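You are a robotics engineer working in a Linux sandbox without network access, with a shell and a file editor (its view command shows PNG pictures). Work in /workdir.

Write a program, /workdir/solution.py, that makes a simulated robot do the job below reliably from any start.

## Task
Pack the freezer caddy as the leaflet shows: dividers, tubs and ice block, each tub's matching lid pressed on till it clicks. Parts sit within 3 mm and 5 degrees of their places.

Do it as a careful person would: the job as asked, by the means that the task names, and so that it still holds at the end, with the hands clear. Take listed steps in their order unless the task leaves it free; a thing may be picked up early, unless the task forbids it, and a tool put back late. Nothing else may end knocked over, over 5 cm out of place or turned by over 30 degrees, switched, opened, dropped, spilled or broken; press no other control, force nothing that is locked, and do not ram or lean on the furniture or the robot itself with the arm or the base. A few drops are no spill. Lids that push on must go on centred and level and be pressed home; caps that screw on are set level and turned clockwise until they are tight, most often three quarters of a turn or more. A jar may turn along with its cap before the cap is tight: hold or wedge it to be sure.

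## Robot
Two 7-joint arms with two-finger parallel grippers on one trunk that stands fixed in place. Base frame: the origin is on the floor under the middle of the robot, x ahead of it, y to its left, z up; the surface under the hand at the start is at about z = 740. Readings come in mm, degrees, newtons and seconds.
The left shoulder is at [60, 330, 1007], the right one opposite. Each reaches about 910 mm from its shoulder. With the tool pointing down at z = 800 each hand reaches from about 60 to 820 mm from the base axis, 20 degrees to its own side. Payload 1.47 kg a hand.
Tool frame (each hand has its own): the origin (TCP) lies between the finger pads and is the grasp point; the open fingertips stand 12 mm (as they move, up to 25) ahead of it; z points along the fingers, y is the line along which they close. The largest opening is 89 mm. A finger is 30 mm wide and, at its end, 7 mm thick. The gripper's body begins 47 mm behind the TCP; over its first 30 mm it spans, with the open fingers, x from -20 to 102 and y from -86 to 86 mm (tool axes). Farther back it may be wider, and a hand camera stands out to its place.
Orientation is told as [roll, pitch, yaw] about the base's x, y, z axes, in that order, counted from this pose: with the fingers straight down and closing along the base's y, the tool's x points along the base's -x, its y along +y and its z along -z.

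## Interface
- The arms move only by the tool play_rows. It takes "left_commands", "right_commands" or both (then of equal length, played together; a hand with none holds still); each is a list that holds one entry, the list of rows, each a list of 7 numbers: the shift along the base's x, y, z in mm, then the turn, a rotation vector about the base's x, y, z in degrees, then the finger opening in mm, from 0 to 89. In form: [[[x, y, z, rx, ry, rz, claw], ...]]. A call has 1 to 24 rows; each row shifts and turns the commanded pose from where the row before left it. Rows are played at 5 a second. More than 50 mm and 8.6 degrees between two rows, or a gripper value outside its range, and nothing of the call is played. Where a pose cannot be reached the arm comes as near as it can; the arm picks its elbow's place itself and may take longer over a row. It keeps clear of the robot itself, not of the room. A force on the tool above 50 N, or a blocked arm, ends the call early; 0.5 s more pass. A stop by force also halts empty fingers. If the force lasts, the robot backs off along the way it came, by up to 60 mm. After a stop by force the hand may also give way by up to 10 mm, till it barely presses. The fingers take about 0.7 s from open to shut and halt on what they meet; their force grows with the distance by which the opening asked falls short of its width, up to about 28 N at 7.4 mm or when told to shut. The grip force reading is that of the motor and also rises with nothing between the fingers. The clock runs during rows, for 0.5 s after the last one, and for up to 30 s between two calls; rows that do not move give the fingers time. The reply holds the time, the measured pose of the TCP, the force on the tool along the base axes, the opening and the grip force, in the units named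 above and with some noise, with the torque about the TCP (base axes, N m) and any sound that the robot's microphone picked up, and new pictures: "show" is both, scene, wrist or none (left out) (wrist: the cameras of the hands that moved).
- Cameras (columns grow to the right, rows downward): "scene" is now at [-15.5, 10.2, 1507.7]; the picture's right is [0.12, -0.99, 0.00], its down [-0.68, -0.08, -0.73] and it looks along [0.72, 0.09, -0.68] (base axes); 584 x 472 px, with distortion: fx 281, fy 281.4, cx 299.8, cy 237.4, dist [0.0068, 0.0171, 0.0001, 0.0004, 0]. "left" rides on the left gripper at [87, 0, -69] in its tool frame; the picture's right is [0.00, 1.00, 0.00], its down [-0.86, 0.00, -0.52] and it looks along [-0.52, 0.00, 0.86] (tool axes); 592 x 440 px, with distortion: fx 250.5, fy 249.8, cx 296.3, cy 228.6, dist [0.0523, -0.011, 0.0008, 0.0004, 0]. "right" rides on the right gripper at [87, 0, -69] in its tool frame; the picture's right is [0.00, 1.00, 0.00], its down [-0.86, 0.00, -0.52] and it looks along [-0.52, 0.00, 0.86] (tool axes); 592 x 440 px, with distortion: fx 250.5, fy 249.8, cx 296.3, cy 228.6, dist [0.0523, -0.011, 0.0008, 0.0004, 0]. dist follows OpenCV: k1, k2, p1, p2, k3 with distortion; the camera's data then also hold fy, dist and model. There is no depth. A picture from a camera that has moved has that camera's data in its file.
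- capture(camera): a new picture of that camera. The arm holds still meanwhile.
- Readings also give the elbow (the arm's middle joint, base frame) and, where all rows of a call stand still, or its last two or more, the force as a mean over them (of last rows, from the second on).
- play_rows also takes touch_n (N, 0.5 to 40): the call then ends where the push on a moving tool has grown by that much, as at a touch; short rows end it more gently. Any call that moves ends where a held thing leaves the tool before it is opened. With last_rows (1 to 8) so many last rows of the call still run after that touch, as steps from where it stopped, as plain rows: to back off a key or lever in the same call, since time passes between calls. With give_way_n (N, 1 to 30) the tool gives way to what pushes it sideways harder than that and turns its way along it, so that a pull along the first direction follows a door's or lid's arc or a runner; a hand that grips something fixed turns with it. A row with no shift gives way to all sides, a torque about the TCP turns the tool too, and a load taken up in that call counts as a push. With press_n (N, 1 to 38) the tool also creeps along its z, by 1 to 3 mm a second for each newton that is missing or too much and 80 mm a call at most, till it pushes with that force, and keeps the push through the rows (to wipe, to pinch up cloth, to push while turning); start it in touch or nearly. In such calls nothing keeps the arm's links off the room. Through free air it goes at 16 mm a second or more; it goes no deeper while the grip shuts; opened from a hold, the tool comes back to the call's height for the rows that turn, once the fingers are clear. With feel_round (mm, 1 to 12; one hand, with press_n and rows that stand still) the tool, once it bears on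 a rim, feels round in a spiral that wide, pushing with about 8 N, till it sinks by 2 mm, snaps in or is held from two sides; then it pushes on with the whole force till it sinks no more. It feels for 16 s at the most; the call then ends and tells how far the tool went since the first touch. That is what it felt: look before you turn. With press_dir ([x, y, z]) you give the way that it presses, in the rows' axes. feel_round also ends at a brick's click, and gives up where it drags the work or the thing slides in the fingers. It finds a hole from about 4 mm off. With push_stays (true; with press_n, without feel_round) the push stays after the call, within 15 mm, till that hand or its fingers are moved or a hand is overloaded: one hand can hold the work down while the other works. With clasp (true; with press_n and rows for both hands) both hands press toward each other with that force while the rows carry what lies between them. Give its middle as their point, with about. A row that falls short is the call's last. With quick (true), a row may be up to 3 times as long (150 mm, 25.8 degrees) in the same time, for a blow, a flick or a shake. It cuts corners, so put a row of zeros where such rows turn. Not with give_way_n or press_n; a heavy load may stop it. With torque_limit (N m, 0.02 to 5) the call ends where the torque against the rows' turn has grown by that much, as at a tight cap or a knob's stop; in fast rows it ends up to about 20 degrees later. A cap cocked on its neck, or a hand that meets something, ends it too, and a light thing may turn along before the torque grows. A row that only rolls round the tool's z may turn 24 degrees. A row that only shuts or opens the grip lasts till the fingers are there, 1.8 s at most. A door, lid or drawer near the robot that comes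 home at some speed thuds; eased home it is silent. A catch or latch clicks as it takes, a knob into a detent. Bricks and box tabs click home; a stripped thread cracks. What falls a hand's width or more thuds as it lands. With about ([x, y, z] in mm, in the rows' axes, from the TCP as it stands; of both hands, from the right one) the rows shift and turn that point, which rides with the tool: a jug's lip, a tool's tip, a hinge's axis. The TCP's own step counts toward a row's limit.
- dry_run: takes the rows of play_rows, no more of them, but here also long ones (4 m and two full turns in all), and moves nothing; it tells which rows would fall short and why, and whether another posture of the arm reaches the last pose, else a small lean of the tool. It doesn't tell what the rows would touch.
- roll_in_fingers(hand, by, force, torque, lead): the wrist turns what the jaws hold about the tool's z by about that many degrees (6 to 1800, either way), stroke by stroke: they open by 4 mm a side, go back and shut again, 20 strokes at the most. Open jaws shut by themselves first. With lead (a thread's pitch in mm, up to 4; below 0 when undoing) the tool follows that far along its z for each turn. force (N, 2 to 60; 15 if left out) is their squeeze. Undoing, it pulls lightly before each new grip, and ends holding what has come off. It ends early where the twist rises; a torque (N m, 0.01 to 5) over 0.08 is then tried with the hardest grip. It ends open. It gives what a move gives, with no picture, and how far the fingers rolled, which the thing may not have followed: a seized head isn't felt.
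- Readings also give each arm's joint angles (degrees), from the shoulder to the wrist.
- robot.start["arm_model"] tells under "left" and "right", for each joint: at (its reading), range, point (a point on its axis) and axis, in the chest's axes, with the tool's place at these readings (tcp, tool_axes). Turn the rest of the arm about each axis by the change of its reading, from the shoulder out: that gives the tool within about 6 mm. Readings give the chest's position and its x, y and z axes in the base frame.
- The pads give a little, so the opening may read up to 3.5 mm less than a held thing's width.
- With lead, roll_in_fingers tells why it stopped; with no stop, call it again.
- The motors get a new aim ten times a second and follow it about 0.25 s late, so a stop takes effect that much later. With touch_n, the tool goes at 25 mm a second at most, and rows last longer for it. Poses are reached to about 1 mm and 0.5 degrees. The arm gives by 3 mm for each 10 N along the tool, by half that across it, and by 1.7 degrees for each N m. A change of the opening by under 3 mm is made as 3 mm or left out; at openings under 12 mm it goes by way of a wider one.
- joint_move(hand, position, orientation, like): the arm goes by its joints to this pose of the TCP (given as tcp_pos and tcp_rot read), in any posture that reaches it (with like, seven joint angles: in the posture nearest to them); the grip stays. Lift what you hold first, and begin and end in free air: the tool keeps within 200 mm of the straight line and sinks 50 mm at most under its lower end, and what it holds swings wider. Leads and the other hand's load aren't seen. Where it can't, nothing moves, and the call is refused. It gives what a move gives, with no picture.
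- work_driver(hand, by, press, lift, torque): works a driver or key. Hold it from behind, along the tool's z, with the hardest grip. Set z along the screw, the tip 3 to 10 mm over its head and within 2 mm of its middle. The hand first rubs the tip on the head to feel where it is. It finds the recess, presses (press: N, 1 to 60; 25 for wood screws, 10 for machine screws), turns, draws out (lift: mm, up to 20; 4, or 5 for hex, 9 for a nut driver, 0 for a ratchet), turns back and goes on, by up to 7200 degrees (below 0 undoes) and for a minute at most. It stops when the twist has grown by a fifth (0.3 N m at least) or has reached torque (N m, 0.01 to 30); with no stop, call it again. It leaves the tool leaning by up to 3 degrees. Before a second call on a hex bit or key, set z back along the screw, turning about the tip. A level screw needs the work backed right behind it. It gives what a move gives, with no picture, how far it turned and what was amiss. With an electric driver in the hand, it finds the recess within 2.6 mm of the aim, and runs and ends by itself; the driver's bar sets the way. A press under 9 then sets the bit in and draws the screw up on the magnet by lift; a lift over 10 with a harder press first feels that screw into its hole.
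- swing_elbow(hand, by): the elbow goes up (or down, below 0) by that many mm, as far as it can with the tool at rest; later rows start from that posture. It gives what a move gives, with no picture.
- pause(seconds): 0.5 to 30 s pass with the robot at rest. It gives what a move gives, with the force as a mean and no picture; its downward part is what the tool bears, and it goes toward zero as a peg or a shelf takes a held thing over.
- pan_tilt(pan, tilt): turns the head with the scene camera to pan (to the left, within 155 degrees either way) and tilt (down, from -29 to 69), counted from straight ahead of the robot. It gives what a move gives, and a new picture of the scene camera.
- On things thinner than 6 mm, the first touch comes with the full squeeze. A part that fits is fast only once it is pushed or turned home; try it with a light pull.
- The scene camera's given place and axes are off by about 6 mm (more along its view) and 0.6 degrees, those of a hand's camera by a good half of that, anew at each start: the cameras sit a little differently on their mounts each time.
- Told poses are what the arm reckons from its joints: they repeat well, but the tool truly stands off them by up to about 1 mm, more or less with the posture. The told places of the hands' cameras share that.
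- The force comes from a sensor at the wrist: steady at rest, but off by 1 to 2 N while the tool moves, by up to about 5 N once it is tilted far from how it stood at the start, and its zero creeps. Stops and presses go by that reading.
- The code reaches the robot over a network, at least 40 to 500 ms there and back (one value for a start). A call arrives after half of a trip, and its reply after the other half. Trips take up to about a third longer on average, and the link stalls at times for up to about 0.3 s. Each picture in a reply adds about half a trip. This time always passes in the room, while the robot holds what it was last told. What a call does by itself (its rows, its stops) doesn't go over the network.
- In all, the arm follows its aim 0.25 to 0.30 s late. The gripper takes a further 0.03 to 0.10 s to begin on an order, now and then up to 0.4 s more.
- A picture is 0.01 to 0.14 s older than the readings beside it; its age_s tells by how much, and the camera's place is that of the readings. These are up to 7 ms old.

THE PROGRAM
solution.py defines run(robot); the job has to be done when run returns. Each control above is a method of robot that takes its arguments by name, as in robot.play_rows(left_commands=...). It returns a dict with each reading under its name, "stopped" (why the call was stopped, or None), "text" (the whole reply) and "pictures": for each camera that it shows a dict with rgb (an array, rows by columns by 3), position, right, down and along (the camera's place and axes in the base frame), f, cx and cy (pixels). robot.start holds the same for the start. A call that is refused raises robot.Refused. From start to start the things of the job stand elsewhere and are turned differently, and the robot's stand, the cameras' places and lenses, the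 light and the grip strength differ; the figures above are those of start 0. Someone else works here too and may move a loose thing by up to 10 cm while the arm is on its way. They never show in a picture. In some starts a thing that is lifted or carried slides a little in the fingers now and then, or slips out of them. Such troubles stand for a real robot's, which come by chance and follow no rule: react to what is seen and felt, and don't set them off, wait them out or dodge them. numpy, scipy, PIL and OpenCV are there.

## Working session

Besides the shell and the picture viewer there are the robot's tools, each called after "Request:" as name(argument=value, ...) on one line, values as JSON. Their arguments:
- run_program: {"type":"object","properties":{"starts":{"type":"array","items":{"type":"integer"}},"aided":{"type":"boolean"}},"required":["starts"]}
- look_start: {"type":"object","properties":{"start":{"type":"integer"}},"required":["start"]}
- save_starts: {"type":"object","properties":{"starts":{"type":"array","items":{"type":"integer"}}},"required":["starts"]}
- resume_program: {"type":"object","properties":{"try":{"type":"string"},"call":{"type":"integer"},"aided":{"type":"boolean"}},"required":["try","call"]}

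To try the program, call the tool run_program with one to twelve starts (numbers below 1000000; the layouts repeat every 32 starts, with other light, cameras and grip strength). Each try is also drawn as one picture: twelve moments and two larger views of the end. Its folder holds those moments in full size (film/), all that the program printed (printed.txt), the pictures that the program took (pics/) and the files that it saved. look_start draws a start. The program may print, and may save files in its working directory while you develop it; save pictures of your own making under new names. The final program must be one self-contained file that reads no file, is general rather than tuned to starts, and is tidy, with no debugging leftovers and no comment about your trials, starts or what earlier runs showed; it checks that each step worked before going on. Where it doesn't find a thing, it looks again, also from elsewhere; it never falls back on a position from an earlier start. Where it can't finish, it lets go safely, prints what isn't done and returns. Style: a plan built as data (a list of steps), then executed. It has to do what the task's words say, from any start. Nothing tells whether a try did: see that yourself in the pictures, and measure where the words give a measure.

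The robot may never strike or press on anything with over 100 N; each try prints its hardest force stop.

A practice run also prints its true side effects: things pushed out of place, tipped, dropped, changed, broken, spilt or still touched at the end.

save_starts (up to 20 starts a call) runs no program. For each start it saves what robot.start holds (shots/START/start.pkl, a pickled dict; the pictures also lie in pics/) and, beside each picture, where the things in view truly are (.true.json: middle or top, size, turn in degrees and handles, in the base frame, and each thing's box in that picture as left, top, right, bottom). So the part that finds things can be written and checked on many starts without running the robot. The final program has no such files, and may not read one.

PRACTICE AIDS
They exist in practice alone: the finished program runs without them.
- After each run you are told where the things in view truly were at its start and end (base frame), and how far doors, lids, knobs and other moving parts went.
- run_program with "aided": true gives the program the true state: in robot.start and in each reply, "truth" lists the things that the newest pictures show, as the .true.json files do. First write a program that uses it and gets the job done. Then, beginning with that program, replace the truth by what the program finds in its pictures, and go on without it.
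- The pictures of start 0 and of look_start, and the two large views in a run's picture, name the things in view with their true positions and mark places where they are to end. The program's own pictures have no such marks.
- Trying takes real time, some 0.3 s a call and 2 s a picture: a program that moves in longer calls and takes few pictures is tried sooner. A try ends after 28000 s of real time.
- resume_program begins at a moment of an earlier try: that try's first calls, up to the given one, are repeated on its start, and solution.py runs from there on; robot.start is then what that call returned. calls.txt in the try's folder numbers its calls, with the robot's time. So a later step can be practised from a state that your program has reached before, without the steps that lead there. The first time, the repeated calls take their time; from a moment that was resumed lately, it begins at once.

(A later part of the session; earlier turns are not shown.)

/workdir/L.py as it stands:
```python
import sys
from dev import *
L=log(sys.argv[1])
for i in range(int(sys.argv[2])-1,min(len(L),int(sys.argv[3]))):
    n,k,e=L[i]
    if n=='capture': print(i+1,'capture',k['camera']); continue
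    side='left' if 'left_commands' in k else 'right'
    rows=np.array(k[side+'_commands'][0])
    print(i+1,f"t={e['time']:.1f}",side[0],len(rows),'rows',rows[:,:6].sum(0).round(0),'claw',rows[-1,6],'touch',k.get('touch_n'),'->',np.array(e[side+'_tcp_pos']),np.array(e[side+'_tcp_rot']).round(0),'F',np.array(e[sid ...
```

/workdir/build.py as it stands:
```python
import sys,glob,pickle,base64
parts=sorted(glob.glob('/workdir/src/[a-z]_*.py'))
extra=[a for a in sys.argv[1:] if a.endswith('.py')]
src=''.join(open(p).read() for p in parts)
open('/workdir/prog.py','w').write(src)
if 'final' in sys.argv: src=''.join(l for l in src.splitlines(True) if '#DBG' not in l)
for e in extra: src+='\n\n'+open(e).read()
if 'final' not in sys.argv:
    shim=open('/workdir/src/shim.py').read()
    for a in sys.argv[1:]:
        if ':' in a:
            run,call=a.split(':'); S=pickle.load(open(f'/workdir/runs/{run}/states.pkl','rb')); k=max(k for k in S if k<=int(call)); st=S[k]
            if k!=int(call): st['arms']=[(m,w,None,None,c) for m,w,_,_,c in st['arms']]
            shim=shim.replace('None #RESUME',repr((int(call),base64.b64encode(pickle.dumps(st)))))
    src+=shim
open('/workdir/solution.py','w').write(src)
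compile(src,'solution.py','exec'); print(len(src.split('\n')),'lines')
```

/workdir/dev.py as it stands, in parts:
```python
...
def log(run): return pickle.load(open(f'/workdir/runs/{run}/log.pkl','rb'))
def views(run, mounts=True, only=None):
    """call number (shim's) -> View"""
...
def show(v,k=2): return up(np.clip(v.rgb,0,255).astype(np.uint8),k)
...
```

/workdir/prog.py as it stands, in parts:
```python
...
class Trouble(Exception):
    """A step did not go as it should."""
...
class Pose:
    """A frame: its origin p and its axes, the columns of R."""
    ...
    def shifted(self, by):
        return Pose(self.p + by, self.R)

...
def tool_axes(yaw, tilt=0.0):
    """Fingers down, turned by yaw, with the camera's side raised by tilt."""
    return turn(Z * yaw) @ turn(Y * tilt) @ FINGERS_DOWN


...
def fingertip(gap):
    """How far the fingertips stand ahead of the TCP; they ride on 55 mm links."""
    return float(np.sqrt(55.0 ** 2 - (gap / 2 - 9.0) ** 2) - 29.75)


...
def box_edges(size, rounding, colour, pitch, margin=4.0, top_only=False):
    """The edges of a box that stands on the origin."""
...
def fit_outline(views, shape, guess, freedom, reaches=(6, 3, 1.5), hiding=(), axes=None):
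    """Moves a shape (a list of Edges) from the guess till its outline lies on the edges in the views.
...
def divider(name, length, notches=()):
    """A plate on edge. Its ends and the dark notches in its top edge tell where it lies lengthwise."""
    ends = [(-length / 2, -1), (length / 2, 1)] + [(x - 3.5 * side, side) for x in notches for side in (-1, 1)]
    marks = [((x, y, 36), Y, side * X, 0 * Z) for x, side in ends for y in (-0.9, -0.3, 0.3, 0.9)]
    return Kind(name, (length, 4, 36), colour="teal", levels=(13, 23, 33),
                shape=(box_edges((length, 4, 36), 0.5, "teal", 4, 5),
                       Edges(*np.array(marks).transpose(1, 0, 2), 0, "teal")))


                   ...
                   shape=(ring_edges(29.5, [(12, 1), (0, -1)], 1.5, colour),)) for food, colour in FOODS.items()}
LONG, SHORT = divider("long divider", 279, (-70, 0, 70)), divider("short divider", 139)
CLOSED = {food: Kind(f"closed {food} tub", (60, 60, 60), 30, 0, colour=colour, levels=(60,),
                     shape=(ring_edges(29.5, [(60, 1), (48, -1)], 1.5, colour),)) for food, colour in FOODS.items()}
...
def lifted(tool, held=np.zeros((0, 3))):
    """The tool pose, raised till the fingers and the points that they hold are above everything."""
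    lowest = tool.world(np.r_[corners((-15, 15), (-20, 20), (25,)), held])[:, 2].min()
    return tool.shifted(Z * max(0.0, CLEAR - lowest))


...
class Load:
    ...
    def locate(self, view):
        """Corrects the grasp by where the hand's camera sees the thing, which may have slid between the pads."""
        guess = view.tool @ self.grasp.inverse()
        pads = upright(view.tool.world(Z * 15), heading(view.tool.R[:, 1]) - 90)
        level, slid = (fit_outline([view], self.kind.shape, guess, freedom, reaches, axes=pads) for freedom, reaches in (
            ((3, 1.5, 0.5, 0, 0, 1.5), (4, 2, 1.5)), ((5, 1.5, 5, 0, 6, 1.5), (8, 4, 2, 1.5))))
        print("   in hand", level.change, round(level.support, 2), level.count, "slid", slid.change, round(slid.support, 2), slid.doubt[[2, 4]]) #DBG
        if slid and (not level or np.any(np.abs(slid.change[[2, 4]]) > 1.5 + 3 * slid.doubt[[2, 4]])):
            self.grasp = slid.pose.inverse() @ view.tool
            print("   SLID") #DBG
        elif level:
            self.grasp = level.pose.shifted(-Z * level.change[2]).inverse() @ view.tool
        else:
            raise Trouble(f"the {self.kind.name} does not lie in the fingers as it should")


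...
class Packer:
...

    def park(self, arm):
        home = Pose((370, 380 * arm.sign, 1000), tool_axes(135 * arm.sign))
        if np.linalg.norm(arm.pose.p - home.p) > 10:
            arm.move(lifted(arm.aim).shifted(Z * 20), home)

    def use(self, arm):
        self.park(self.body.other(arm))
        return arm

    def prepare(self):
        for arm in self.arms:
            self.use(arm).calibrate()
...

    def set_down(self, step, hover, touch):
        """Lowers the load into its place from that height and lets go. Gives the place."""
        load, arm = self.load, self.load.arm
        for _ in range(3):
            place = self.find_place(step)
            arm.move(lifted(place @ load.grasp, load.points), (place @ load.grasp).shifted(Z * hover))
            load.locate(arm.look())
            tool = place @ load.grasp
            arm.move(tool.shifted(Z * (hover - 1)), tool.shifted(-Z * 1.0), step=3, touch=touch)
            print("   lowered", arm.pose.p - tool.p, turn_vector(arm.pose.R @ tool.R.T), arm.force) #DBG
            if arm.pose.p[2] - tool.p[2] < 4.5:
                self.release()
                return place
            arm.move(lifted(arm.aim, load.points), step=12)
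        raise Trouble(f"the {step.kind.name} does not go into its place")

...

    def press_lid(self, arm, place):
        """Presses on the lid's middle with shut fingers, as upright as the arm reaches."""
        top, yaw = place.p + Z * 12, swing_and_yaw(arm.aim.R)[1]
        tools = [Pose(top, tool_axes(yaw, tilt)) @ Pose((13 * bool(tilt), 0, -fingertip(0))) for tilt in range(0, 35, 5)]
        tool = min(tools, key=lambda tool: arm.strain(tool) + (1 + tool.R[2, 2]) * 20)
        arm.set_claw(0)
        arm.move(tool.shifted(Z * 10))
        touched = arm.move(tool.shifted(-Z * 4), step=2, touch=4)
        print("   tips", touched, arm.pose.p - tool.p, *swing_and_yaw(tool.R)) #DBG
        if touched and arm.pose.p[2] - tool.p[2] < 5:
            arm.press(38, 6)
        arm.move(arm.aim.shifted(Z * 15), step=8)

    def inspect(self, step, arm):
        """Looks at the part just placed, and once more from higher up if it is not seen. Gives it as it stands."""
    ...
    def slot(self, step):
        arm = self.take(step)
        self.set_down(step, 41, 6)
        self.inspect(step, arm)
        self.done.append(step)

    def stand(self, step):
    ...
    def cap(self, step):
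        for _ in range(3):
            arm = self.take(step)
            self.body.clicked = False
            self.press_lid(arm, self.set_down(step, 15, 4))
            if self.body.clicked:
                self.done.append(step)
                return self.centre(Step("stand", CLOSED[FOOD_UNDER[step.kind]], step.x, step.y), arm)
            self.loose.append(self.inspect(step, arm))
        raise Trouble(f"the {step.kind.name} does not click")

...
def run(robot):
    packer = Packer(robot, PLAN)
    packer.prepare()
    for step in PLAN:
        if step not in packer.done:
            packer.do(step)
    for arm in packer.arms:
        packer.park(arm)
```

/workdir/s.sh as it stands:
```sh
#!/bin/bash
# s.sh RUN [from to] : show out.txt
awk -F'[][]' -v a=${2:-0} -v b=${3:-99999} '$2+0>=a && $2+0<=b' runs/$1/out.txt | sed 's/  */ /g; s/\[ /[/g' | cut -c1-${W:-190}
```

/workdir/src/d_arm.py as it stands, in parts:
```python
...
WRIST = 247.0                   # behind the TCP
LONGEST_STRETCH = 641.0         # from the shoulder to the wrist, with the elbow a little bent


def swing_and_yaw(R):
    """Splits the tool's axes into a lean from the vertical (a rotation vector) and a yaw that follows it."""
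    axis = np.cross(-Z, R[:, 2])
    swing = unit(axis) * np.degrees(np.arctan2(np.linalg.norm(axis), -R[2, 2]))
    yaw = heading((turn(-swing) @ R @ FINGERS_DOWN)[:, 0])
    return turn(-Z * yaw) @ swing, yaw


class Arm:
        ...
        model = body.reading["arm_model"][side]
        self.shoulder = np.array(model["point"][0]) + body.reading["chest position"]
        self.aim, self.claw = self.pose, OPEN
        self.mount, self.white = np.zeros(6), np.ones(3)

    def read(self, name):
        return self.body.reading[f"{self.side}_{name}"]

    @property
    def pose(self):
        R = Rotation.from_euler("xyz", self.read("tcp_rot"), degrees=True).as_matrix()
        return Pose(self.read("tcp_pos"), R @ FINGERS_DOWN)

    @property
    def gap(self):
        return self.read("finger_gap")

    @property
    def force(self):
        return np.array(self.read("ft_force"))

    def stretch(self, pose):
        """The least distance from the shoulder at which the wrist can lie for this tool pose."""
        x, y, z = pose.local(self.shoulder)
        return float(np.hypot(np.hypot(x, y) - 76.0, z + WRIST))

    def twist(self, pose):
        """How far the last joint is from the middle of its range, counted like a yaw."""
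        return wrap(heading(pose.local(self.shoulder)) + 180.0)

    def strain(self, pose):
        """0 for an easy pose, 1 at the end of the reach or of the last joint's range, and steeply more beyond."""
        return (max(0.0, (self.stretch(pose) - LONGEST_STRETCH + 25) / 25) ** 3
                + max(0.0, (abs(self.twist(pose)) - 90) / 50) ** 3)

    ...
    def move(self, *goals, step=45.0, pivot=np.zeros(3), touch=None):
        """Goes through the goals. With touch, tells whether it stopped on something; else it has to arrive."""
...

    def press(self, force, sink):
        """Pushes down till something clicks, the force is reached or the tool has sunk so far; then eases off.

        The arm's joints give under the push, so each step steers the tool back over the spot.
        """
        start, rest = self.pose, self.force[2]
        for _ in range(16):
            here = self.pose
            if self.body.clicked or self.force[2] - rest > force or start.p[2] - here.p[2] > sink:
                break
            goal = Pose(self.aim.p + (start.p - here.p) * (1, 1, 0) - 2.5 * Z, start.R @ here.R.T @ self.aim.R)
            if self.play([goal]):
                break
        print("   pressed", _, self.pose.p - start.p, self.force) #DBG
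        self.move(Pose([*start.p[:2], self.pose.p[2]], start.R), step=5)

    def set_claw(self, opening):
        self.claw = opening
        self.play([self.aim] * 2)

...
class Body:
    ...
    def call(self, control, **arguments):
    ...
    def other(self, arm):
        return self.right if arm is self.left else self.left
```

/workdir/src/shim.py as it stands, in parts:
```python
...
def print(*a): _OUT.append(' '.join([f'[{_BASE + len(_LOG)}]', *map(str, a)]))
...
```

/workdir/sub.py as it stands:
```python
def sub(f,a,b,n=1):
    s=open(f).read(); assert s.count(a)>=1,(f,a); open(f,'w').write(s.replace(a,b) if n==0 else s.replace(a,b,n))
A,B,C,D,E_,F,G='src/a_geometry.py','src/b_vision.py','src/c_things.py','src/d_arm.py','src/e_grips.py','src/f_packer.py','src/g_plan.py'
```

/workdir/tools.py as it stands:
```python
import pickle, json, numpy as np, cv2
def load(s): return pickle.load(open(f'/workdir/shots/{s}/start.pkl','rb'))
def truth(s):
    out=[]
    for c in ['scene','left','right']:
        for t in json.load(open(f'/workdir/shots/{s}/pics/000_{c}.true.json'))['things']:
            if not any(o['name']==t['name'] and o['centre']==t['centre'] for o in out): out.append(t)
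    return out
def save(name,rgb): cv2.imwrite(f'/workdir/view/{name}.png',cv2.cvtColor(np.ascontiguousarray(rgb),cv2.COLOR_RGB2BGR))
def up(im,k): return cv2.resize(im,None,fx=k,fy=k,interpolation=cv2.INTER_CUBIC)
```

View /workdir/view/a.png

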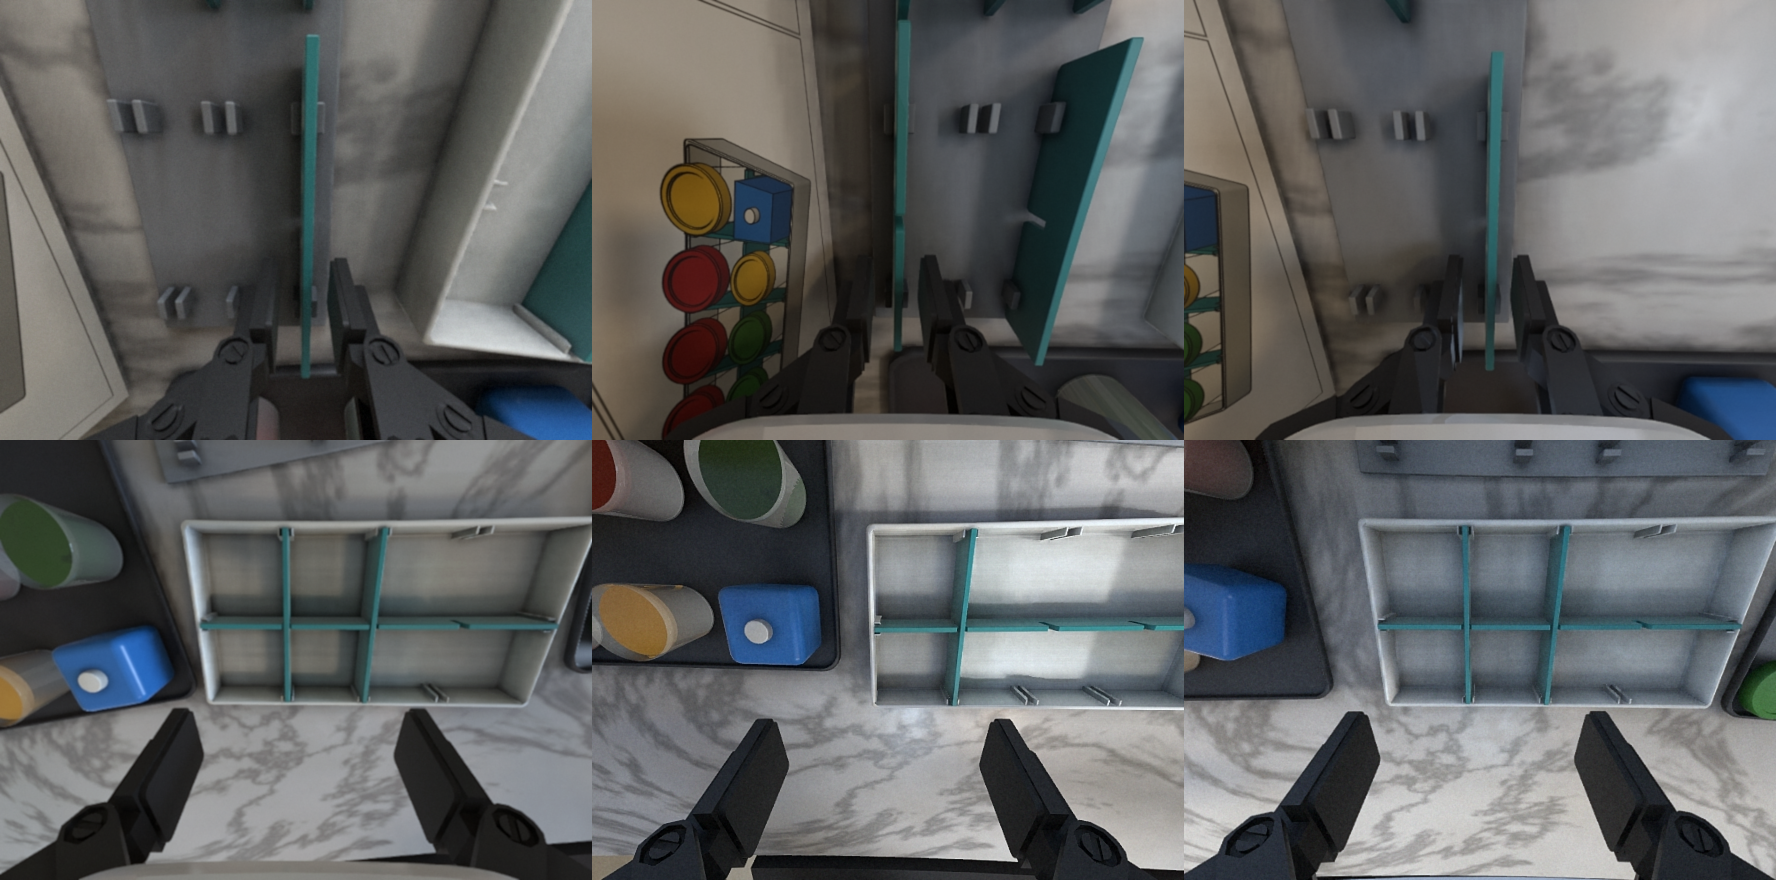

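```bash
cd /workdir && cat > m11.py <<'EOF'
from dev import *
import sys
run,side=sys.argv[1:3]; lo,hi=(int(a) for a in sys.argv[3:5]) if len(sys.argv)>3 else (0,9999)
L=log(run); last=None
for i,(n,k,e) in enumerate(L):
    if side+'_joint angles' in e and lo<=i+1<=hi:
        J=np.array(e[side+'_joint angles'])
        if last is None or np.abs(J-last)[:3].max()>28:
            print(i+1,n[:5],J.round().astype(int),np.int32(e[side+'_tcp_pos']),np.int32(e[side+'_tcp_rot']),np.int32(e[side+'_elbow'])); last=J
EOF
python3 m11.py 018_start15 right | head -70
```

```text
1 play_ [ 16 -34 -21 140 -12  73 -42] [ 370 -381 1000] [   0    0 -135] [ -54 -383 1276]
22 play_ [  46  -19  -24  146  -10   51 -106] [ 391 -200  900] [  0   0 -44] [  40 -381 1299]
28 play_ [ 14 -10   8 150   2  39 145] [ 390 -200  839] [ 0  0 55] [  61 -323 1305]
34 play_ [ 48 -19 -26 146 -10  52 -16] [ 390 -199  900] [   0    0 -134] [  43 -382 1299]
41 swing [ 19 -35 -23 141 -14  73 -41] [ 369 -380  999] [   0    0 -135] [ -56 -392 1274]
55 play_ [ 18  -3   7 128 -26  29  45] [ 561 -119  985] [   0   31 -179] [  94 -312 1301]
59 play_ [ 14 -34 -19 140 -11  73 -43] [ 369 -380 1000] [   0    0 -135] [ -55 -377 1278]
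96 play_ [ 21  55  -8  56  18  68 -80] [724 -92 845] [  0   9 -89] [ 314 -239 1132]
104 play_ [ 68  21 -35 106   6  50  42] [534 -10 911] [  0  10 169] [ 143 -207 1265]
113 play_ [  7  57   3  55  30  64 -95] [ 757 -124  848] [  2  29 -88] [ 333 -294 1120]
121 play_ [104   8 -70 131 -31  28  71] [514 -74 913] [  0  30 169] [  94 -263 1295]
128 play_ [ 136    8 -110  142  -31   20   66] [ 503 -134  896] [  0  29 169] [  77 -277 1300]
130 play_ [ 138   37 -154  140   16   74  -70] [ 369 -379 1000] [   0    0 -134] [ -27 -220 1270]
201 play_ [ 152  -40 -140   92  -31   54   16] [ 681 -299  844] [   0    5 -174] [ 269 -405 1206]
212 play_ [175 -79 -92  72 -82  87  34] [598  68 844] [   0    5 -145] [ 351 -301 1060]
213 play_ [144 -79 -93  68 -81  87  27] [ 738 -294  843] [   0    4 -175] [ 324 -455 1060]
214 swing [ 173  -46 -165   73  -12   58    4] [ 738 -294  845] [   0    4 -174] [ 306 -347 1174]
219 play_ [ 125   41 -144  140   24   77  -77] [ 369 -380  999] [   0    0 -135] [  -7 -179 1255]
220 swing [ 156   33 -168  141    7   72  -61] [ 369 -380  999] [   0    0 -135] [ -41 -271 1281]
232 play_ [ 130   20 -124  138   29   25  -15] [ 560 -279  985] [   0   31 -179] [  46 -244 1291]
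237 play_ [ 168  -28 -115  102  -60   56   77] [561  39 986] [  0  30 179] [ 222 -317 1256]
240 play_ [ 139  -51 -120   91  -50   62   26] [ 680 -297  843] [   0    5 -175] [ 275 -454 1171]
241 swing [ 162  -36 -154   93  -19   50   10] [ 680 -297  843] [   0    4 -175] [ 265 -373 1216]
249 play_ [ 176  -52 -121   87  -50   64   30] [566  49 844] [   0    5 -145] [ 311 -305 1163]
252 play_ [175 -79 -92  72 -81  87  33] [597  69 844] [   0    5 -145] [ 351 -301 1062]
253 play_ [144 -78 -94  69 -80  86  28] [ 737 -293  845] [   0    5 -175] [ 323 -456 1064]
254 swing [ 173  -46 -165   74  -12   57    5] [ 737 -292  844] [   0    5 -175] [ 304 -345 1176]
259 play_ [ 125   42 -144  140   24   77  -77] [ 369 -379  999] [   0    0 -134] [  -9 -180 1254]
260 swing [ 156   33 -168  141    7   72  -61] [ 369 -379  999] [   0    0 -134] [ -42 -271 1280]
272 play_ [ 130   20 -124  138   29   26  -15] [ 560 -279  986] [   0   30 -179] [  45 -244 1292]
277 play_ [ 167  -28 -114  102  -61   57   77] [560  40 985] [   0   30 -179] [ 225 -319 1254]
281 swing [ 171  -39 -164   84  -12   58    5] [ 686 -295  843] [   0    0 -175] [ 281 -350 1204]
289 play_ [ 168  -46 -122   95  -44   64   24] [556 -15 843] [   0    0 -145] [ 296 -334 1188]
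311 play_ [ 129  -52 -108  102  -54   68  -18] [ 617 -290  843] [   0    0 -125] [ 249 -487 1173]
312 swing [ 169  -26 -163  105   -9   51  -45] [ 616 -290  843] [   0    0 -125] [ 232 -347 1249]
319 play_ [ 151  -41 -133   94  -34   60  -27] [ 646 -249  842] [   0    0 -124] [ 270 -404 1204]
342 play_ [ 105  -17 -106  133  -24   45   -4] [ 497 -347  842] [   0    0 -160] [ 134 -414 1283]
345 swing [ 154  -22 -154  124  -16   37   -9] [ 546 -331  782] [   0    0 -160] [ 209 -377 1260]
357 play_ [ 148  -27 -124  118  -28   50    0] [ 533 -159  842] [   0    0 -140] [ 217 -378 1254]
387 play_ [ 132   38 -150  140   19   75  -73] [ 370 -380 1000] [   0    0 -134] [ -19 -203 1264]
441 play_ [ 143  -24 -141  113  -20   50   12] [ 586 -338  843] [   0    0 -179] [ 207 -398 1257]
449 play_ [ 175  -50 -118   94  -48   66   36] [501  63 843] [   0    0 -146] [ 303 -304 1177]
453 play_ [124 -77 -89  94 -78  91  38] [ 638 -340  843] [   0    0 -179] [ 264 -537 1071]
454 swing [ 144  -37 -137   98  -30   58   17] [ 638 -339  843] [   0    0 -179] [ 247 -423 1219]
459 play_ [ 129   40 -147  140   21   76  -75] [ 369 -379  999] [   0    0 -135] [ -14 -193 1261]
474 play_ [120  24 -98 128  22  28  11] [ 561 -120  986] [   0   30 -179] [  47 -206 1277]
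477 play_ [ 99  28 -66 107  10  37  35] [561  40 985] [   0   30 -179] [  82 -166 1254]
480 play_ [ 38  26 -43 113  23  50 -17] [ 588 -338  842] [   0    0 -180] [ 210 -258 1254]
509 play_ [ 43 -45 -40 140 -27  79 -27] [ 369 -380  999] [   0    0 -135] [ -48 -474 1242]
510 swing [  9 -34 -15 141  -9  72 -46] [ 369 -380 1000] [   0    0 -135] [ -56 -361 1279]
542 play_ [  6  26 -13 104   7  51  70] [ 621 -380  843] [  0   0 100] [ 236 -323 1247]
571 play_ [  2 -33 -10 141  -6  72 -49] [ 370 -379 1000] [   0    0 -135] [ -54 -344 1281]
```

```bash
cd /workdir && ./s.sh 018_start19 118 150 | grep -v survey; python3 L.py 018_start19 130 140 | cut -c1-200; echo; ./s.sh 018_start18 60 175 | grep -v survey | grep -v elbow | head -50
```

```text
[118] caddy [-0.47 0.32 -0.67 -0.09] 0.84 245 [0.13 0.08 0.05]
[118] OFF [-0.47 0.13 -0.68 -0.08] 0.56 50
[118] STEP 2 the short divider at 0, 0 mm from the caddy's middle
[119] take left cost 0.5 at [719.14 83.02 744. ] tilt [0. 10. 0.] 88.50237949873342
[121] spot [1.12 -1.05 -1.01 -0.03] 1.0 123
[124] spot [0.03 -0.19 -1.21 -0.01] 1.0 123
[125] gripped 4.1 25.9 [0.5 -0.4 0. ] [-0.17 -0. 0.47]
[129] in hand [1.99 0.74 -0.08 0. 0. -0.1 ] 0.75 61 slid [0.37 0.77 -0.82 0. -3.82 -0.08] 0.73 [3.81 3.65]
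[129] caddy [-3.13 0.53 -1.65 -0.08] 0.72 258 [0.08 0.08 0.05]
[131] in hand [-0.03 0.71 -0.09 0. 0. -0.01] 0.77 75 slid [-1.71 0.72 -2.46 0. -2.99 0.02] 0.79 [3.62 3.57]
[132] lowered [0.67 1.22 33.5 ] [-0.22 -0.17 -0.05] [0.3 -0.1 -0.4]
[135] in hand [-0.89 -0.08 -0.04 0. 0. 0.19] 0.73 64 slid [-1.9 -0.04 -1.02 0. -2.09 0.2 ] 0.97 [3.65 3.52]
[135] caddy [0.41 -2.42 -1.8 -0.09] 0.7 252 [0.09 0.07 0.04]
[137] in hand [0.63 -0.08 -0.18 0. 0. 0.01] 0.74 66 slid [-1.02 -0.14 -3.34 0. -2.35 0.03] 0.76 [0.7 2.19]
[138] lowered [0.36 0. 36.7 ] [-0.23 -0.17 0.03] [0.5 -0.1 -0.3]
[141] in hand [-0.29 0.15 -0.07 0. 0. -0.02] 0.73 71 slid [-1.45 -0.09 -0.81 0. -2.71 -0.2 ] 0.74 [3.68 3.58]
[141] caddy [0.32 -0.23 -1.82 0.27] 0.69 246 [0.09 0.08 0.05]
[143] in hand [-0.03 -0.17 -0.08 0. 0. -0.06] 0.76 67 slid [-1.23 -0.22 -3.54 0. -0.78 -0.07] 0.77 [0.74 2.03]
[144] lowered [0.08 -0.07 2.3 ] [-0. 0. -0.16] [0.4 -0.3 0.4]
[148] caddy [-0.55 -1.59 -2.22 -0.06] 0.69 257 [0.09 0.07 0.04]
[148] OFF [-0.18 -0.35 -0.99 -0.09] 0.68 61
[148] STEP 3 the short divider at 70, 0 mm from the caddy's middle
[149] take right cost 0.9 at [753.4 -74.48 744. ] tilt [2.04 19.99 0. ] -91.32776141415965
130 t=253.4 l 6 rows [ -2.  -1. -83.   0.   0.   0.] claw 0.0 touch None -> [524.8  36.5 828.2] [-0. 10. 82.] F [ 0.4 -0.2 -0.2] gap 4.1 25.7  
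131 capture left
132 t=255.7 l 16 rows [  1.  -0. -42.   0.   0.   0.] claw 0.0 touch 6 -> [525.8  37.8 821. ] [-0. 10. 82.] F [ 0.3 -0.1 -0.4] gap 4.1 26.4 stopped in row 7 (left hand): the force on the tool changed 
133 t=257.8 l 7 rows [ 0.  0. 41.  0.  0.  0.] claw 0.0 touch None -> [525.5  36.6 862. ] [ 0. 10. 82.] F [ 0.3 -0.2 -0.3] gap 4.1 26.0  
134 t=259.5 l 5 rows [-1. -1. 50.  0. -0.  0.] claw 0.0 touch None -> [525.2  35.9 911. ] [ 0. 10. 82.] F [ 0.4 -0.3 -0.5] gap 4.1 25.7  
135 capture left
136 t=261.7 l 6 rows [  0.  -1. -83.  -0.  -0.  -0.] claw 0.0 touch None -> [524.7  34.8 827.8] [-0. 10. 82.] F [ 0.4 -0.3 -0.2] gap 4.1 26.1  
137 capture left
138 t=263.8 l 16 rows [  0.  -1. -42.   0.   0.  -0.] claw 0.0 touch 6 -> [525.5  34.4 824.2] [-0. 10. 82.] F [ 0.5 -0.1 -0.3] gap 4.1 25.4 stopped in row 6 (left hand): the force on the tool changed 
139 t=265.9 l 7 rows [ 0.  0. 37.  0.  0.  0.] claw 0.0 touch None -> [524.8  33.5 861.4] [ 0. 10. 82.] F [ 0.4 -0.4 -0.4] gap 4.1 25.6  
140 t=267.6 l 5 rows [-0.  0. 50.  0.  0. -0.] claw 0.0 touch None -> [525.4  33.6 910.8] [ 0. 10. 82.] F [ 0.4 -0.3 -0.4] gap 4.1 26.2  

[60] spot [-2.92 1.29 -0.94 -0.34] 0.85 110
[63] spot [-0.09 -0.08 -0.63 -0.06] 0.85 94
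[64] gripped 4.0 26.0 [-0.9 -0.1 -0.2] [0.13 -0.42 -0.07]
[69] in hand [-0.63 -0.94 -0.55 0. 0. -0.23] 0.95 98 slid [-0.7 -0.96 0.39 0. -0.65 -0.25] 0.95 [0.62 0.38]
[69] caddy [0.31 0.32 -0.86 -0.09] 0.9 257 [0.25 0.07 0.05]
[71] in hand [-0.39 0.01 -0.3 0. 0. 0.03] 0.95 98 slid [-0.7 0.08 -2.59 0. 0.98 0.07] 0.95 [3.53 1.7 ]
[72] lowered [0.24 0.04 -0.31] [-0.03 -0.17 0.03] [-0.1 0. 0. ]
[76] caddy [0.31 -0.08 -1.35 0.07] 0.94 272 [0.18 0.08 0.05]
[76] OFF [0.33 -0.21 -1.13 0.02] 0.88 144
[76] STEP 1 the short divider at -70, 0 mm from the caddy's middle
[78] take left cost 0.4 at [711.46 69.99 744. ] tilt [0. 10. 0.] 88.58502002087774
[80] spot [3.4 -0.32 -1.17 -0.13] 1.0 123
[83] spot [0.24 0.42 -1.28 -0.02] 0.69 62
[84] gripped 4.0 26.0 [0.2 0.2 0.4] [0.07 -0.58 0.37]
[88] in hand [0. 0.06 -0.9 0. 0. -0.14] 0.56 29 slid [-4.68 0.36 -3.32 0. -8.84 -0.44] 0.93 [0.43 2.32]
[88] SLID
[88] caddy [-2.43 0.51 -1.67 0.16] 0.91 340 [0.12 0.06 0.04]
[90] in hand [0.12 0.02 -0.12 0. 0. 0.19] 0.89 49 slid [-1.71 -0.11 0.21 0. -2.75 -0.02] 0.91 [0.69 2.58]
[91] lowered [0.37 -1. 12.48] [-0.24 -0.42 -0.1 ] [-0.3 0.2 1. ]
[94] in hand [0.11 0.01 -0.16 0. 0. -0.15] 0.89 48 slid [-1.56 0.2 0.13 0. -2.45 -0.14] 0.89 [0.59 2.52]
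[94] caddy [-0.81 -2.45 -1.63 0.57] 0.88 317 [0.13 0.06 0.04]
[96] in hand [-0.29 0.22 -0.16 0. 0. -0.09] 0.91 50 slid [-1.65 0.09 0.07 0. -2.04 -0.31] 0.91 [0.55 2.49]
[97] lowered [0.31 -1.09 12.38] [-0.23 -0.42 0.2 ] [0.5 0.6 0.4]
[100] in hand [0.12 0.11 -0.23 0. 0. 0.24] 0.89 51 slid [-1.29 0.01 -0. 0. -2.07 0.09] 0.88 [0.53 2.48]
[100] caddy [-0.98 -3.07 -1.59 0.91] 0.88 316 [0.12 0.07 0.04]
[102] in hand [0.04 -0.35 0.03 0. 0. -0.17] 0.94 51 slid [-1.38 -0.33 0.36 0. -2.12 -0.28] 0.87 [0.57 2.5 ]
[103] lowered [0.64 -0.38 12.28] [-0.06 -0.55 0.02] [-0.7 0.1 0.8]
[104] Trouble with the short divider at -70, 0 mm from the caddy's middle: the short divider does not go into its place
[129] take left cost 0.4 at [711.71 72.87 744. ] tilt [-0. 10. 0.] 88.47198659643071
[131] spot [1.07 -0.42 -1.29 -0.12] 1.0 123
[134] spot [0.25 0.2 -1.4 0.05] 0.37 33
[134] Trouble with the short divider at -70, 0 mm from the caddy's middle: the short divider is not where it was
[152] GAVE UP the short divider at -70, 0 mm from the caddy's middle
[152] Traceback (most recent call last):
```

```bash
cd /workdir && python3 L.py 013_start1 531 535 | cut -c1-230; python3 L.py 013_start3 248 252 | cut -c1-230; python3 L.py 018_start9 119 123 | cut -c1-230; python3 - <<'EOF'
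from dev import *
L=log('018_start9'); print(L[121][2]['text'][:900])
print([t for t in L[125][2]['truth'] if t['tilt']>5])
V=views('018_start9',only={126}); save('a',show(V[126],2))
EOF
```

```text
531 t=866.3 l 2 rows [0. 0. 0. 0. 0. 0.] claw 4.0 touch None -> [573.6 181.9 827.2] [  0.   0. 165.] F [-0.1  0.1  1.8] gap 15.1 27.8  
532 t=867.8 l 4 rows [ 0.  0. 14.  0.  0.  0.] claw 4.0 touch None -> [573.6 182.5 840.6] [  0.   0. 165.] F [ 0.6  0.8 -2.9] gap 15.1 27.4  
533 t=869.5 l 5 rows [ 0.  0. 61.  0.  0.  0.] claw 4.0 touch None -> [574.  182.6 900.9] [  0.   0. 165.] F [ 0.4  0.7 -2.6] gap 15.1 27.8  
534 t=871.9 l 11 rows [ -74. -326.    0.    0.    0.    7.] claw 4.0 touch None -> [ 502.5 -134.4  901.7] [ -0.   0. 172.] F [ 0.8  0.9 -0.6] gap 4.7 0.0 stopped in row 10 (left hand): the held thing left the tool; the commanded  
535 t=873.2 l 2 rows [0. 0. 0. 0. 0. 0.] claw 36.0 touch None -> [ 502.5 -134.9  901.6] [ -0.   0. 172.] F [ 0.1  0.6 -0.9] gap 35.6 0.1  
248 t=430.1 r 2 rows [0. 0. 0. 0. 0. 0.] claw 48.0 touch None -> [ 562.7 -189.4  767.8] [  -0.    5. -120.] F [-0.3 -0.1  0.4] gap 59.1 27.8  
249 t=431.5 r 4 rows [ 0.  0. 14.  0.  0.  0.] claw 48.0 touch None -> [ 562.6 -189.1  782.1] [  -0.    5. -120.] F [-0.1 -0.2  0.2] gap 59.1 28.0  
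250 t=433.1 r 5 rows [ 0.  0. 62.  0.  0.  0.] claw 48.0 touch None -> [ 562.1 -189.3  844.6] [  -0.    5. -120.] F [-0.5 -0.1  0.3] gap 59.1 27.3  
251 t=434.7 r 10 rows [-41. 307.  -0.  -0.   0. -12.] claw 48.0 touch None -> [544.5 -54.  844.8] [  -0.    5. -125.] F [-0.7  0.5  0.4] gap 47.6 0.0 stopped in row 5 (right hand): the held thing left the tool; the commanded  
252 t=435.9 r 2 rows [0. 0. 0. 0. 0. 0.] claw 72.0 touch None -> [544.4 -54.2 844.8] [  -0.    5. -125.] F [-0.6  0.   0.3] gap 71.8 0.0  
119 t=208.4 l 2 rows [0. 0. 0. 0. 0. 0.] claw 0.0 touch None -> [711.   50.2 786.8] [ 0. 10. 90.] F [ 0.1 -0.3 -0.4] gap 4.0 26.2  
120 t=209.8 l 4 rows [ 0.  0. 14.  0.  0.  0.] claw 0.0 touch None -> [710.9  50.  801.2] [ 0. 10. 90.] F [-0.1  0.  -0.7] gap 4.0 25.4  
121 t=211.4 l 5 rows [ 0.  0. 60.  0.  0.  0.] claw 0.0 touch None -> [711.2  50.3 861.2] [ 0. 10. 90.] F [ 0.1 -0.1 -0.9] gap 4.0 25.5  
122 t=212.9 l 15 rows [-184.  -22.   50.    0.   -0.   91.] claw 0.0 touch None -> [650.2  50.2 875.7] [ -0.  10. 118.] F [ 0.2 -0.3  0.1] gap 0.0 22.8 stopped in row 5 (left hand): the held thing left the tool; the commanded p 
123 t=214.1 l 2 rows [0. 0. 0. 0. 0. 0.] claw 24.0 touch None -> [650.   50.2 875.7] [ -0.  10. 118.] F [-0.1 -0.1 -0.4] gap 24.0 0.1  
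time: 212.9
left_tcp_pos: [650.2, 50.2, 875.7]
left_tcp_rot: [-0.1, 10.0, 118.2]
left_ft_force: [0.2, -0.3, 0.1]
left_torque: [0.05, 0.04, 0.0]
left_finger_gap: 0.0
left_grasp_force: 22.8
left_joint angles: [48.4, 39.5, -33.4, 84.7, 32.5, 56.7, -56.2]
left_elbow: [228.0, 185.0, 1205.0]
right_tcp_pos: [369.7, -379.9, 1000.3]
right_tcp_rot: [0.0, 0.3, -134.9]
right_ft_force: [-0.5, 0.4, 0.4]
right_torque: [-0.05, -0.07, -0.01]
right_finger_gap: 9.6
right_grasp_force: 0.1
right_joint angles: [13.5, -34.4, -18.7, 140.7, -10.6, 72.4, -44.0]
right_elbow: [-57.0, -374.9, 1276.9]
left joints allow a turn about the tool's z of: [130.0, -240.0]
chest position: [0.1, -0.0, 1007.0]
chest axes: [[1.0, 0.0001, 0.0], [-0.0001, 1.0, -0.0001], [0.0, 0.0001, 1.0]]
head pan, tilt: [7.2, 50.6]
stopped in row 5 (left hand): the held thing left the tool; the commanded pose is now the measured one
[{'name': 'short divider', 'centre': [686.0, 55.0, 756.0], 'size': [139.0, 4.0, 36.0], 'yaw': -97.0, 'tilt': 53, 'foot_top_z': [744.0, 769.0]}]
```

View /workdir/view/a.png

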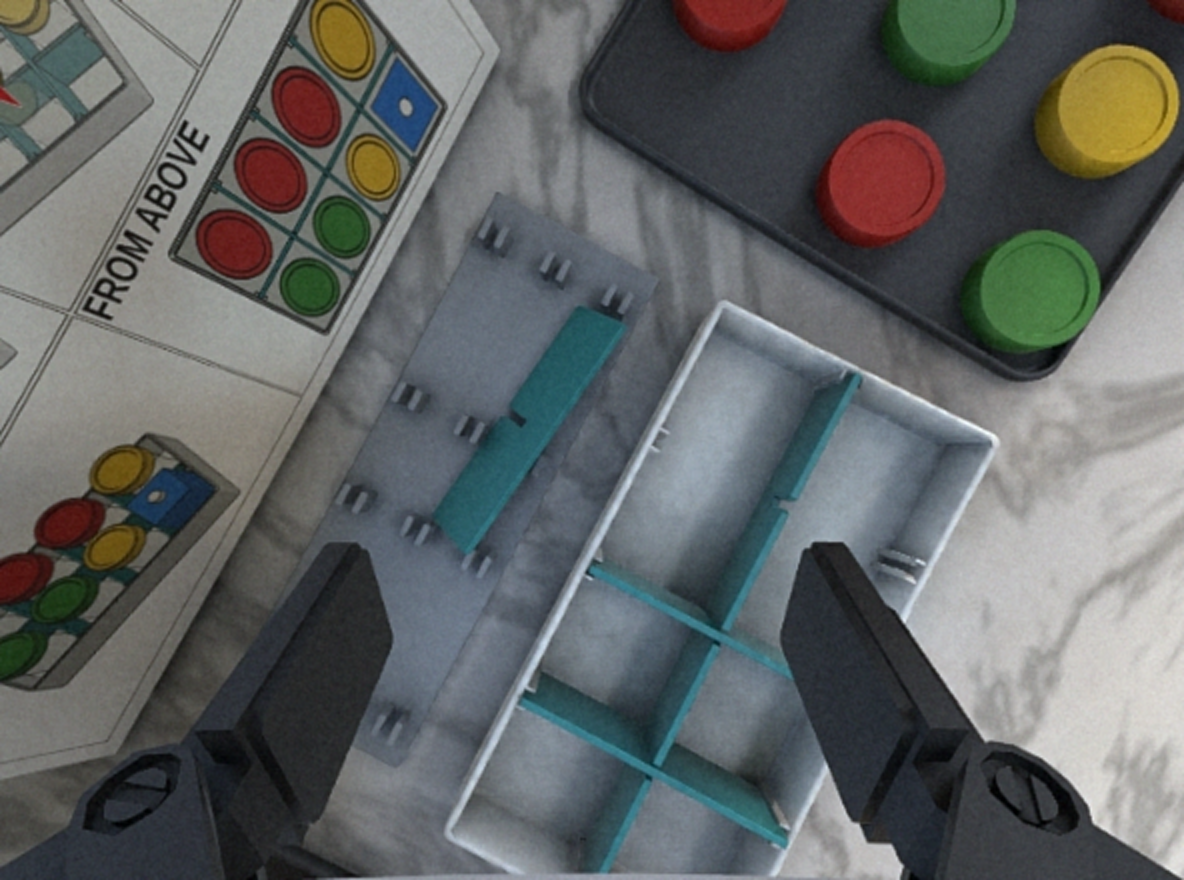

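```bash
cd /workdir && python3 - <<'EOF'
from sub import *
sub(C,'''                shape=(box_edges((length, 4, 36), 0.5, "teal", 4, 5),
''','''                shape=(box_edges((length, 4, 36), 0.3, "teal", 4, 5, top_only=True),
''')
sub(D,'''LONGEST_STRETCH = 641.0         # from the shoulder to the wrist, with the elbow a little bent
''','''LONGEST_STRETCH = 641.0         # from the shoulder to the wrist, with the elbow a little bent
HOME_POSTURE = [5.0, -34.0, -10.0, 141.0, -6.0, 72.0, -48.0]
''')
sub(D,'''    def press(self, force, sink):''','''    @property
    def wound_up(self):
        """Whether the shoulder has turned over, so that its joints near the ends of their ranges."""
        return abs(self.read("joint angles")[2]) > 80

    def go_home(self):
        """Goes out of the other arm's way, and turns the shoulder back."""
        home = Pose((370, 380 * self.sign, 1000), tool_axes(135 * self.sign))
        if np.linalg.norm(self.pose.p - home.p) > 10:
            self.move(lifted(self.aim).shifted(Z * 20), home)
        if self.wound_up:
            before = self.read("joint angles") #DBG
            self.body.call("joint_move", hand=self.side, position=home.p.tolist(), orientation=[0, 0, 135 * self.sign],
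                           like=HOME_POSTURE)
            self.aim = home
            print("   unwound", self.side, before, self.read("joint angles"), self.pose.p) #DBG

    def press(self, force, sink):''')
sub(F,'''    def park(self, arm):
        home = Pose((370, 380 * arm.sign, 1000), tool_axes(135 * arm.sign))
        if np.linalg.norm(arm.pose.p - home.p) > 10:
            arm.move(lifted(arm.aim).shifted(Z * 20), home)

    def use(self, arm):
        self.park(self.body.other(arm))
        return arm
''','''    def use(self, arm):
        self.body.other(arm).go_home()
        if arm.wound_up:
            arm.go_home()
        return arm
''')
sub(F,'''        level, slid = (fit_outline([view], self.kind.shape, guess, freedom, reaches, axes=pads) for freedom, reaches in (
            ((3, 1.5, 0.5, 0, 0, 1.5), (4, 2, 1.5)), ((5, 1.5, 5, 0, 6, 1.5), (8, 4, 2, 1.5))))
        print("   in hand", level.change, round(level.support, 2), level.count, "slid", slid.change, round(slid.support, 2), slid.doubt[[2, 4]]) #DBG
''','''        level = fit_outline([view], self.kind.shape, guess, (3, 1.5, 0.5, 0, 0, 1.5), (4, 2, 1.5), axes=pads)
        slid = self.kind not in DIVIDERS and fit_outline([view], self.kind.shape, guess, (5, 1.5, 5, 0, 6, 1.5),
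                                                         (8, 4, 2, 1.5), axes=pads)
        print("   in hand", level.change, round(level.support, 2), level.count, *(("slid", slid.change, round(slid.support, 2), slid.doubt[[2, 4]]) if slid is not False else ())) #DBG
''')
sub(C,'''LONG, SHORT = divider("long divider", 279, (-70, 0, 70)), divider("short divider", 139)
''','''LONG, SHORT = DIVIDERS = divider("long divider", 279, (-70, 0, 70)), divider("short divider", 139)
''')
sub(F,'''    def set_down(self, step, hover, touch):
        """Lowers the load into its place from that height and lets go. Gives the place."""''','''    def set_down(self, step, hover, touch, proud=4.5):
        """Lowers the load into its place from the height hover, and lets go if it is less than proud over it."""''')
sub(F,'''            if arm.pose.p[2] - tool.p[2] < 4.5:''','''            if arm.pose.p[2] - tool.p[2] < proud:''')
sub(F,'''    def press_lid(self, arm, place):
        """Presses on the lid's middle with shut fingers, as upright as the arm reaches."""
        top, yaw = place.p + Z * 12, swing_and_yaw(arm.aim.R)[1]
        tools = [Pose(top, tool_axes(yaw, tilt)) @ Pose((13 * bool(tilt), 0, -fingertip(0))) for tilt in range(0, 35, 5)]
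        tool = min(tools, key=lambda tool: arm.strain(tool) + (1 + tool.R[2, 2]) * 20)
        arm.set_claw(0)
        arm.move(tool.shifted(Z * 10))
        touched = arm.move(tool.shifted(-Z * 4), step=2, touch=4)
        print("   tips", touched, arm.pose.p - tool.p, *swing_and_yaw(tool.R)) #DBG
        if touched and arm.pose.p[2] - tool.p[2] < 5:
            arm.press(38, 6)
        arm.move(arm.aim.shifted(Z * 15), step=8)
''','''    def press_on(self, arm, top, proud, force):
        """Presses with shut fingers on a thing whose top is to lie at this point, unless it is more than proud over it.

        Gives how far over the point the fingers ended.
        """
        yaw = swing_and_yaw(arm.aim.R)[1]
        tools = [Pose(top, tool_axes(yaw, tilt)) @ Pose((13 * bool(tilt), 0, -fingertip(0))) for tilt in range(0, 35, 5)]
        tool = min(tools, key=lambda tool: arm.strain(tool) + (1 + tool.R[2, 2]) * 20)
        arm.move(tool.shifted(Z * (proud + 15)))
        arm.set_claw(0)
        touched = arm.move(tool.shifted(Z * (proud + 5)), tool.shifted(-Z * 4), step=2.5, touch=4)
        print("   tips", touched, arm.pose.p - tool.p, *swing_and_yaw(tool.R)) #DBG
        if touched and arm.pose.p[2] - tool.p[2] < proud:
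            arm.press(force, proud + 1)
        height = arm.pose.p[2] - tool.p[2]
        print("   height %.1f" % height) #DBG
        arm.move(arm.aim.shifted(Z * 15), step=8)
        return height
''')
sub(F,'''        self.set_down(step, 41, 6)
        self.inspect(step, arm)
        self.done.append(step)
''','''        place = self.set_down(step, 41, 6, 20)
        if abs(self.press_on(arm, place.p + Z * step.kind.size[2], 21, 8)) > 2.5:
            raise Trouble(f"the {step.kind.name} does not go all the way down")
        self.inspect(step, arm)
        self.done.append(step)
''')
sub(F,'''            self.press_lid(arm, self.set_down(step, 15, 4))
''','''            self.press_on(arm, self.set_down(step, 15, 4).p + Z * step.kind.size[2], 5, 38)
''')
sub(D,'''        for _ in range(16):
            here = self.pose''','''        for _ in range(20):
            here = self.pose''')
sub(G,'''        packer.park(arm)''','''        arm.go_home()''')
EOF
python3 build.py && cat m7.py && time python3 m7.py $(ls runs | grep 018) | cut -c1-200
```

```text
1286 lines
import sys
from dev import *
import time
for run in sys.argv[1:]:
    L=log(run); V=views(run,only=range(39,58)); 
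    T={(t['name'],tuple(t['centre'])) for v in V.values() for t in v.truth}
    found=[]; t0=time.time()
    for side in ('left','right'):
        vs=[v for v in V.values() if v.side==side][-4:]
        found+=find_parts(vs)
    loose=[]
    for s,t in sorted(found,key=lambda e:-e[0]):
        if all(o.distance(t.pose.p)>6 for o in loose): loose.append(t); t.s=s
    print(run,len(loose),len(found),'%.1f s'%(time.time()-t0),dict(Counter(t.kind.name for t in loose)),np.sort([t.s for t in loose])[:4])
    print('   err',np.array([min(flat_distance(t.pose.p,c) for n,c in T) for t in loose]).round(0))
018_start10 19 29 8.0 s {'short divider': 3, 'tomato tub': 3, 'broth tub': 2, 'spinach tub': 2, 'red lid': 3, 'green lid': 2, 'long divider': 1, 'yellow lid': 2, 'ice block': 1} [0.91 0.94 0.94 0.94]
   err [  1.   1.   1.   1.   2.   2.   2.   1.   1.   2.   1.  93.   1. 104. 119.   1.  93.   1.   2.]
018_start11 19 25 7.3 s {'short divider': 3, 'red lid': 3, 'green lid': 2, 'yellow lid': 2, 'tomato tub': 3, 'long divider': 1, 'broth tub': 2, 'ice block': 1, 'spinach tub': 2} [0.88 0.89 0.9  0.92]
   err [  1.   2.   1.   1.  93.   1.   1.  91. 126.  91.   1.   1.   2.   1.   1.   1.   2.   2.   2.]
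018_start12 19 26 7.8 s {'short divider': 3, 'tomato tub': 3, 'yellow lid': 2, 'broth tub': 2, 'green lid': 2, 'long divider': 1, 'red lid': 3, 'spinach tub': 2, 'ice block': 1} [0.84 0.95 0.95 0.96]
   err [ 0.  1.  1.  0. 86.  1. 94.  2. 94.  1.  1.  2.  1.  0.  0.  0.  2.  2.  0.]
018_start14 19 26 6.0 s {'short divider': 3, 'spinach tub': 2, 'tomato tub': 3, 'yellow lid': 2, 'red lid': 3, 'broth tub': 2, 'green lid': 2, 'ice block': 1, 'long divider': 1} [0.94 0.95 0.95 0.96]
   err [  1.   1.   1.   2.   2.  88.  98.   1.   1.   1.   2.  93. 166.   2.   1.   2.   2.   1.   1.]
018_start15 19 22 4.9 s {'short divider': 3, 'tomato tub': 3, 'broth tub': 2, 'red lid': 3, 'green lid': 2, 'spinach tub': 2, 'ice block': 1, 'yellow lid': 2, 'long divider': 1} [0.9  0.92 0.94 0.97]
   err [ 1.  1.  1.  1.  0.  3. 93.  1.  0.  3.  1. 88.  1. 85.  0.  1. 97.  1.  3.]
018_start16 19 26 6.5 s {'short divider': 3, 'tomato tub': 3, 'broth tub': 2, 'spinach tub': 2, 'yellow lid': 2, 'red lid': 3, 'long divider': 1, 'green lid': 2, 'ice block': 1} [0.93 0.94 0.96 0.96]
   err [ 1.  1.  1.  1.  1.  1.  3.  3.  1.  1.  2. 92.  1. 81.  2.  2.  2. 94.  1.]
018_start17 19 26 7.3 s {'short divider': 3, 'tomato tub': 3, 'red lid': 3, 'yellow lid': 2, 'green lid': 2, 'broth tub': 2, 'spinach tub': 2, 'ice block': 1, 'long divider': 1} [0.96 0.97 0.98 0.98]
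   err [  1.   1.   1.   1.   0.   1.   2. 100.  98.   0.   0.  93.   2.   2.   1.   1.   2.   0.   1.]
018_start18 19 24 8.3 s {'short divider': 3, 'tomato tub': 3, 'broth tub': 2, 'spinach tub': 2, 'red lid': 3, 'green lid': 2, 'yellow lid': 2, 'long divider': 1, 'ice block': 1} [0.9  0.91 0.93 0.97]
   err [  2.   3.   3.   2.   2.   2.   1.  92.  91.   1. 134.   2.  94.   2.   1.   2.   2.   2.   1.]
018_start19 19 26 7.6 s {'short divider': 3, 'tomato tub': 3, 'broth tub': 2, 'spinach tub': 2, 'red lid': 3, 'green lid': 2, 'ice block': 1, 'yellow lid': 2, 'long divider': 1} [0.91 0.92 0.95 0.97]
   err [  2.   2.   2.   2.   3.   2.   2. 113.   3.   2.   2.   2.  90.   1.  92.   2.   2. 139.   2.]
018_start6 18 21 8.3 s {'short divider': 3, 'tomato tub': 3, 'broth tub': 2, 'spinach tub': 2, 'red lid': 2, 'yellow lid': 2, 'green lid': 2, 'long divider': 1, 'ice block': 1} [0.89 0.97 0.97 0.98]
   err [  2.   2.   2.   2.   2.   3.   1.   1.  91. 133.  90.  92.   2.   2.   2.   2.   2.   2.]
018_start7 19 23 7.9 s {'short divider': 3, 'spinach tub': 2, 'red lid': 3, 'yellow lid': 2, 'green lid': 2, 'tomato tub': 3, 'broth tub': 2, 'long divider': 1, 'ice block': 1} [0.88 0.9  0.95 0.96]
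   err [  1.   1.   1.   0.   2. 130.  91.   1.   1.  86.  92.   0.   1.   1.   0.   0.   1.   1.   1.]
018_start9 19 28 7.3 s {'short divider': 3, 'tomato tub': 3, 'broth tub': 2, 'spinach tub': 2, 'red lid': 3, 'yellow lid': 2, 'green lid': 2, 'ice block': 1, 'long divider': 1} [0.97 0.99 0.99 1.  ]
   err [  1.   1.   1.   1.   1.   1.   0.   1.   1.  92.   1.   1. 101.  96.  88.   1.   1.   1.   0.]
real	1m32.386s
user	1m25.832s
sys	0m3.232s
```

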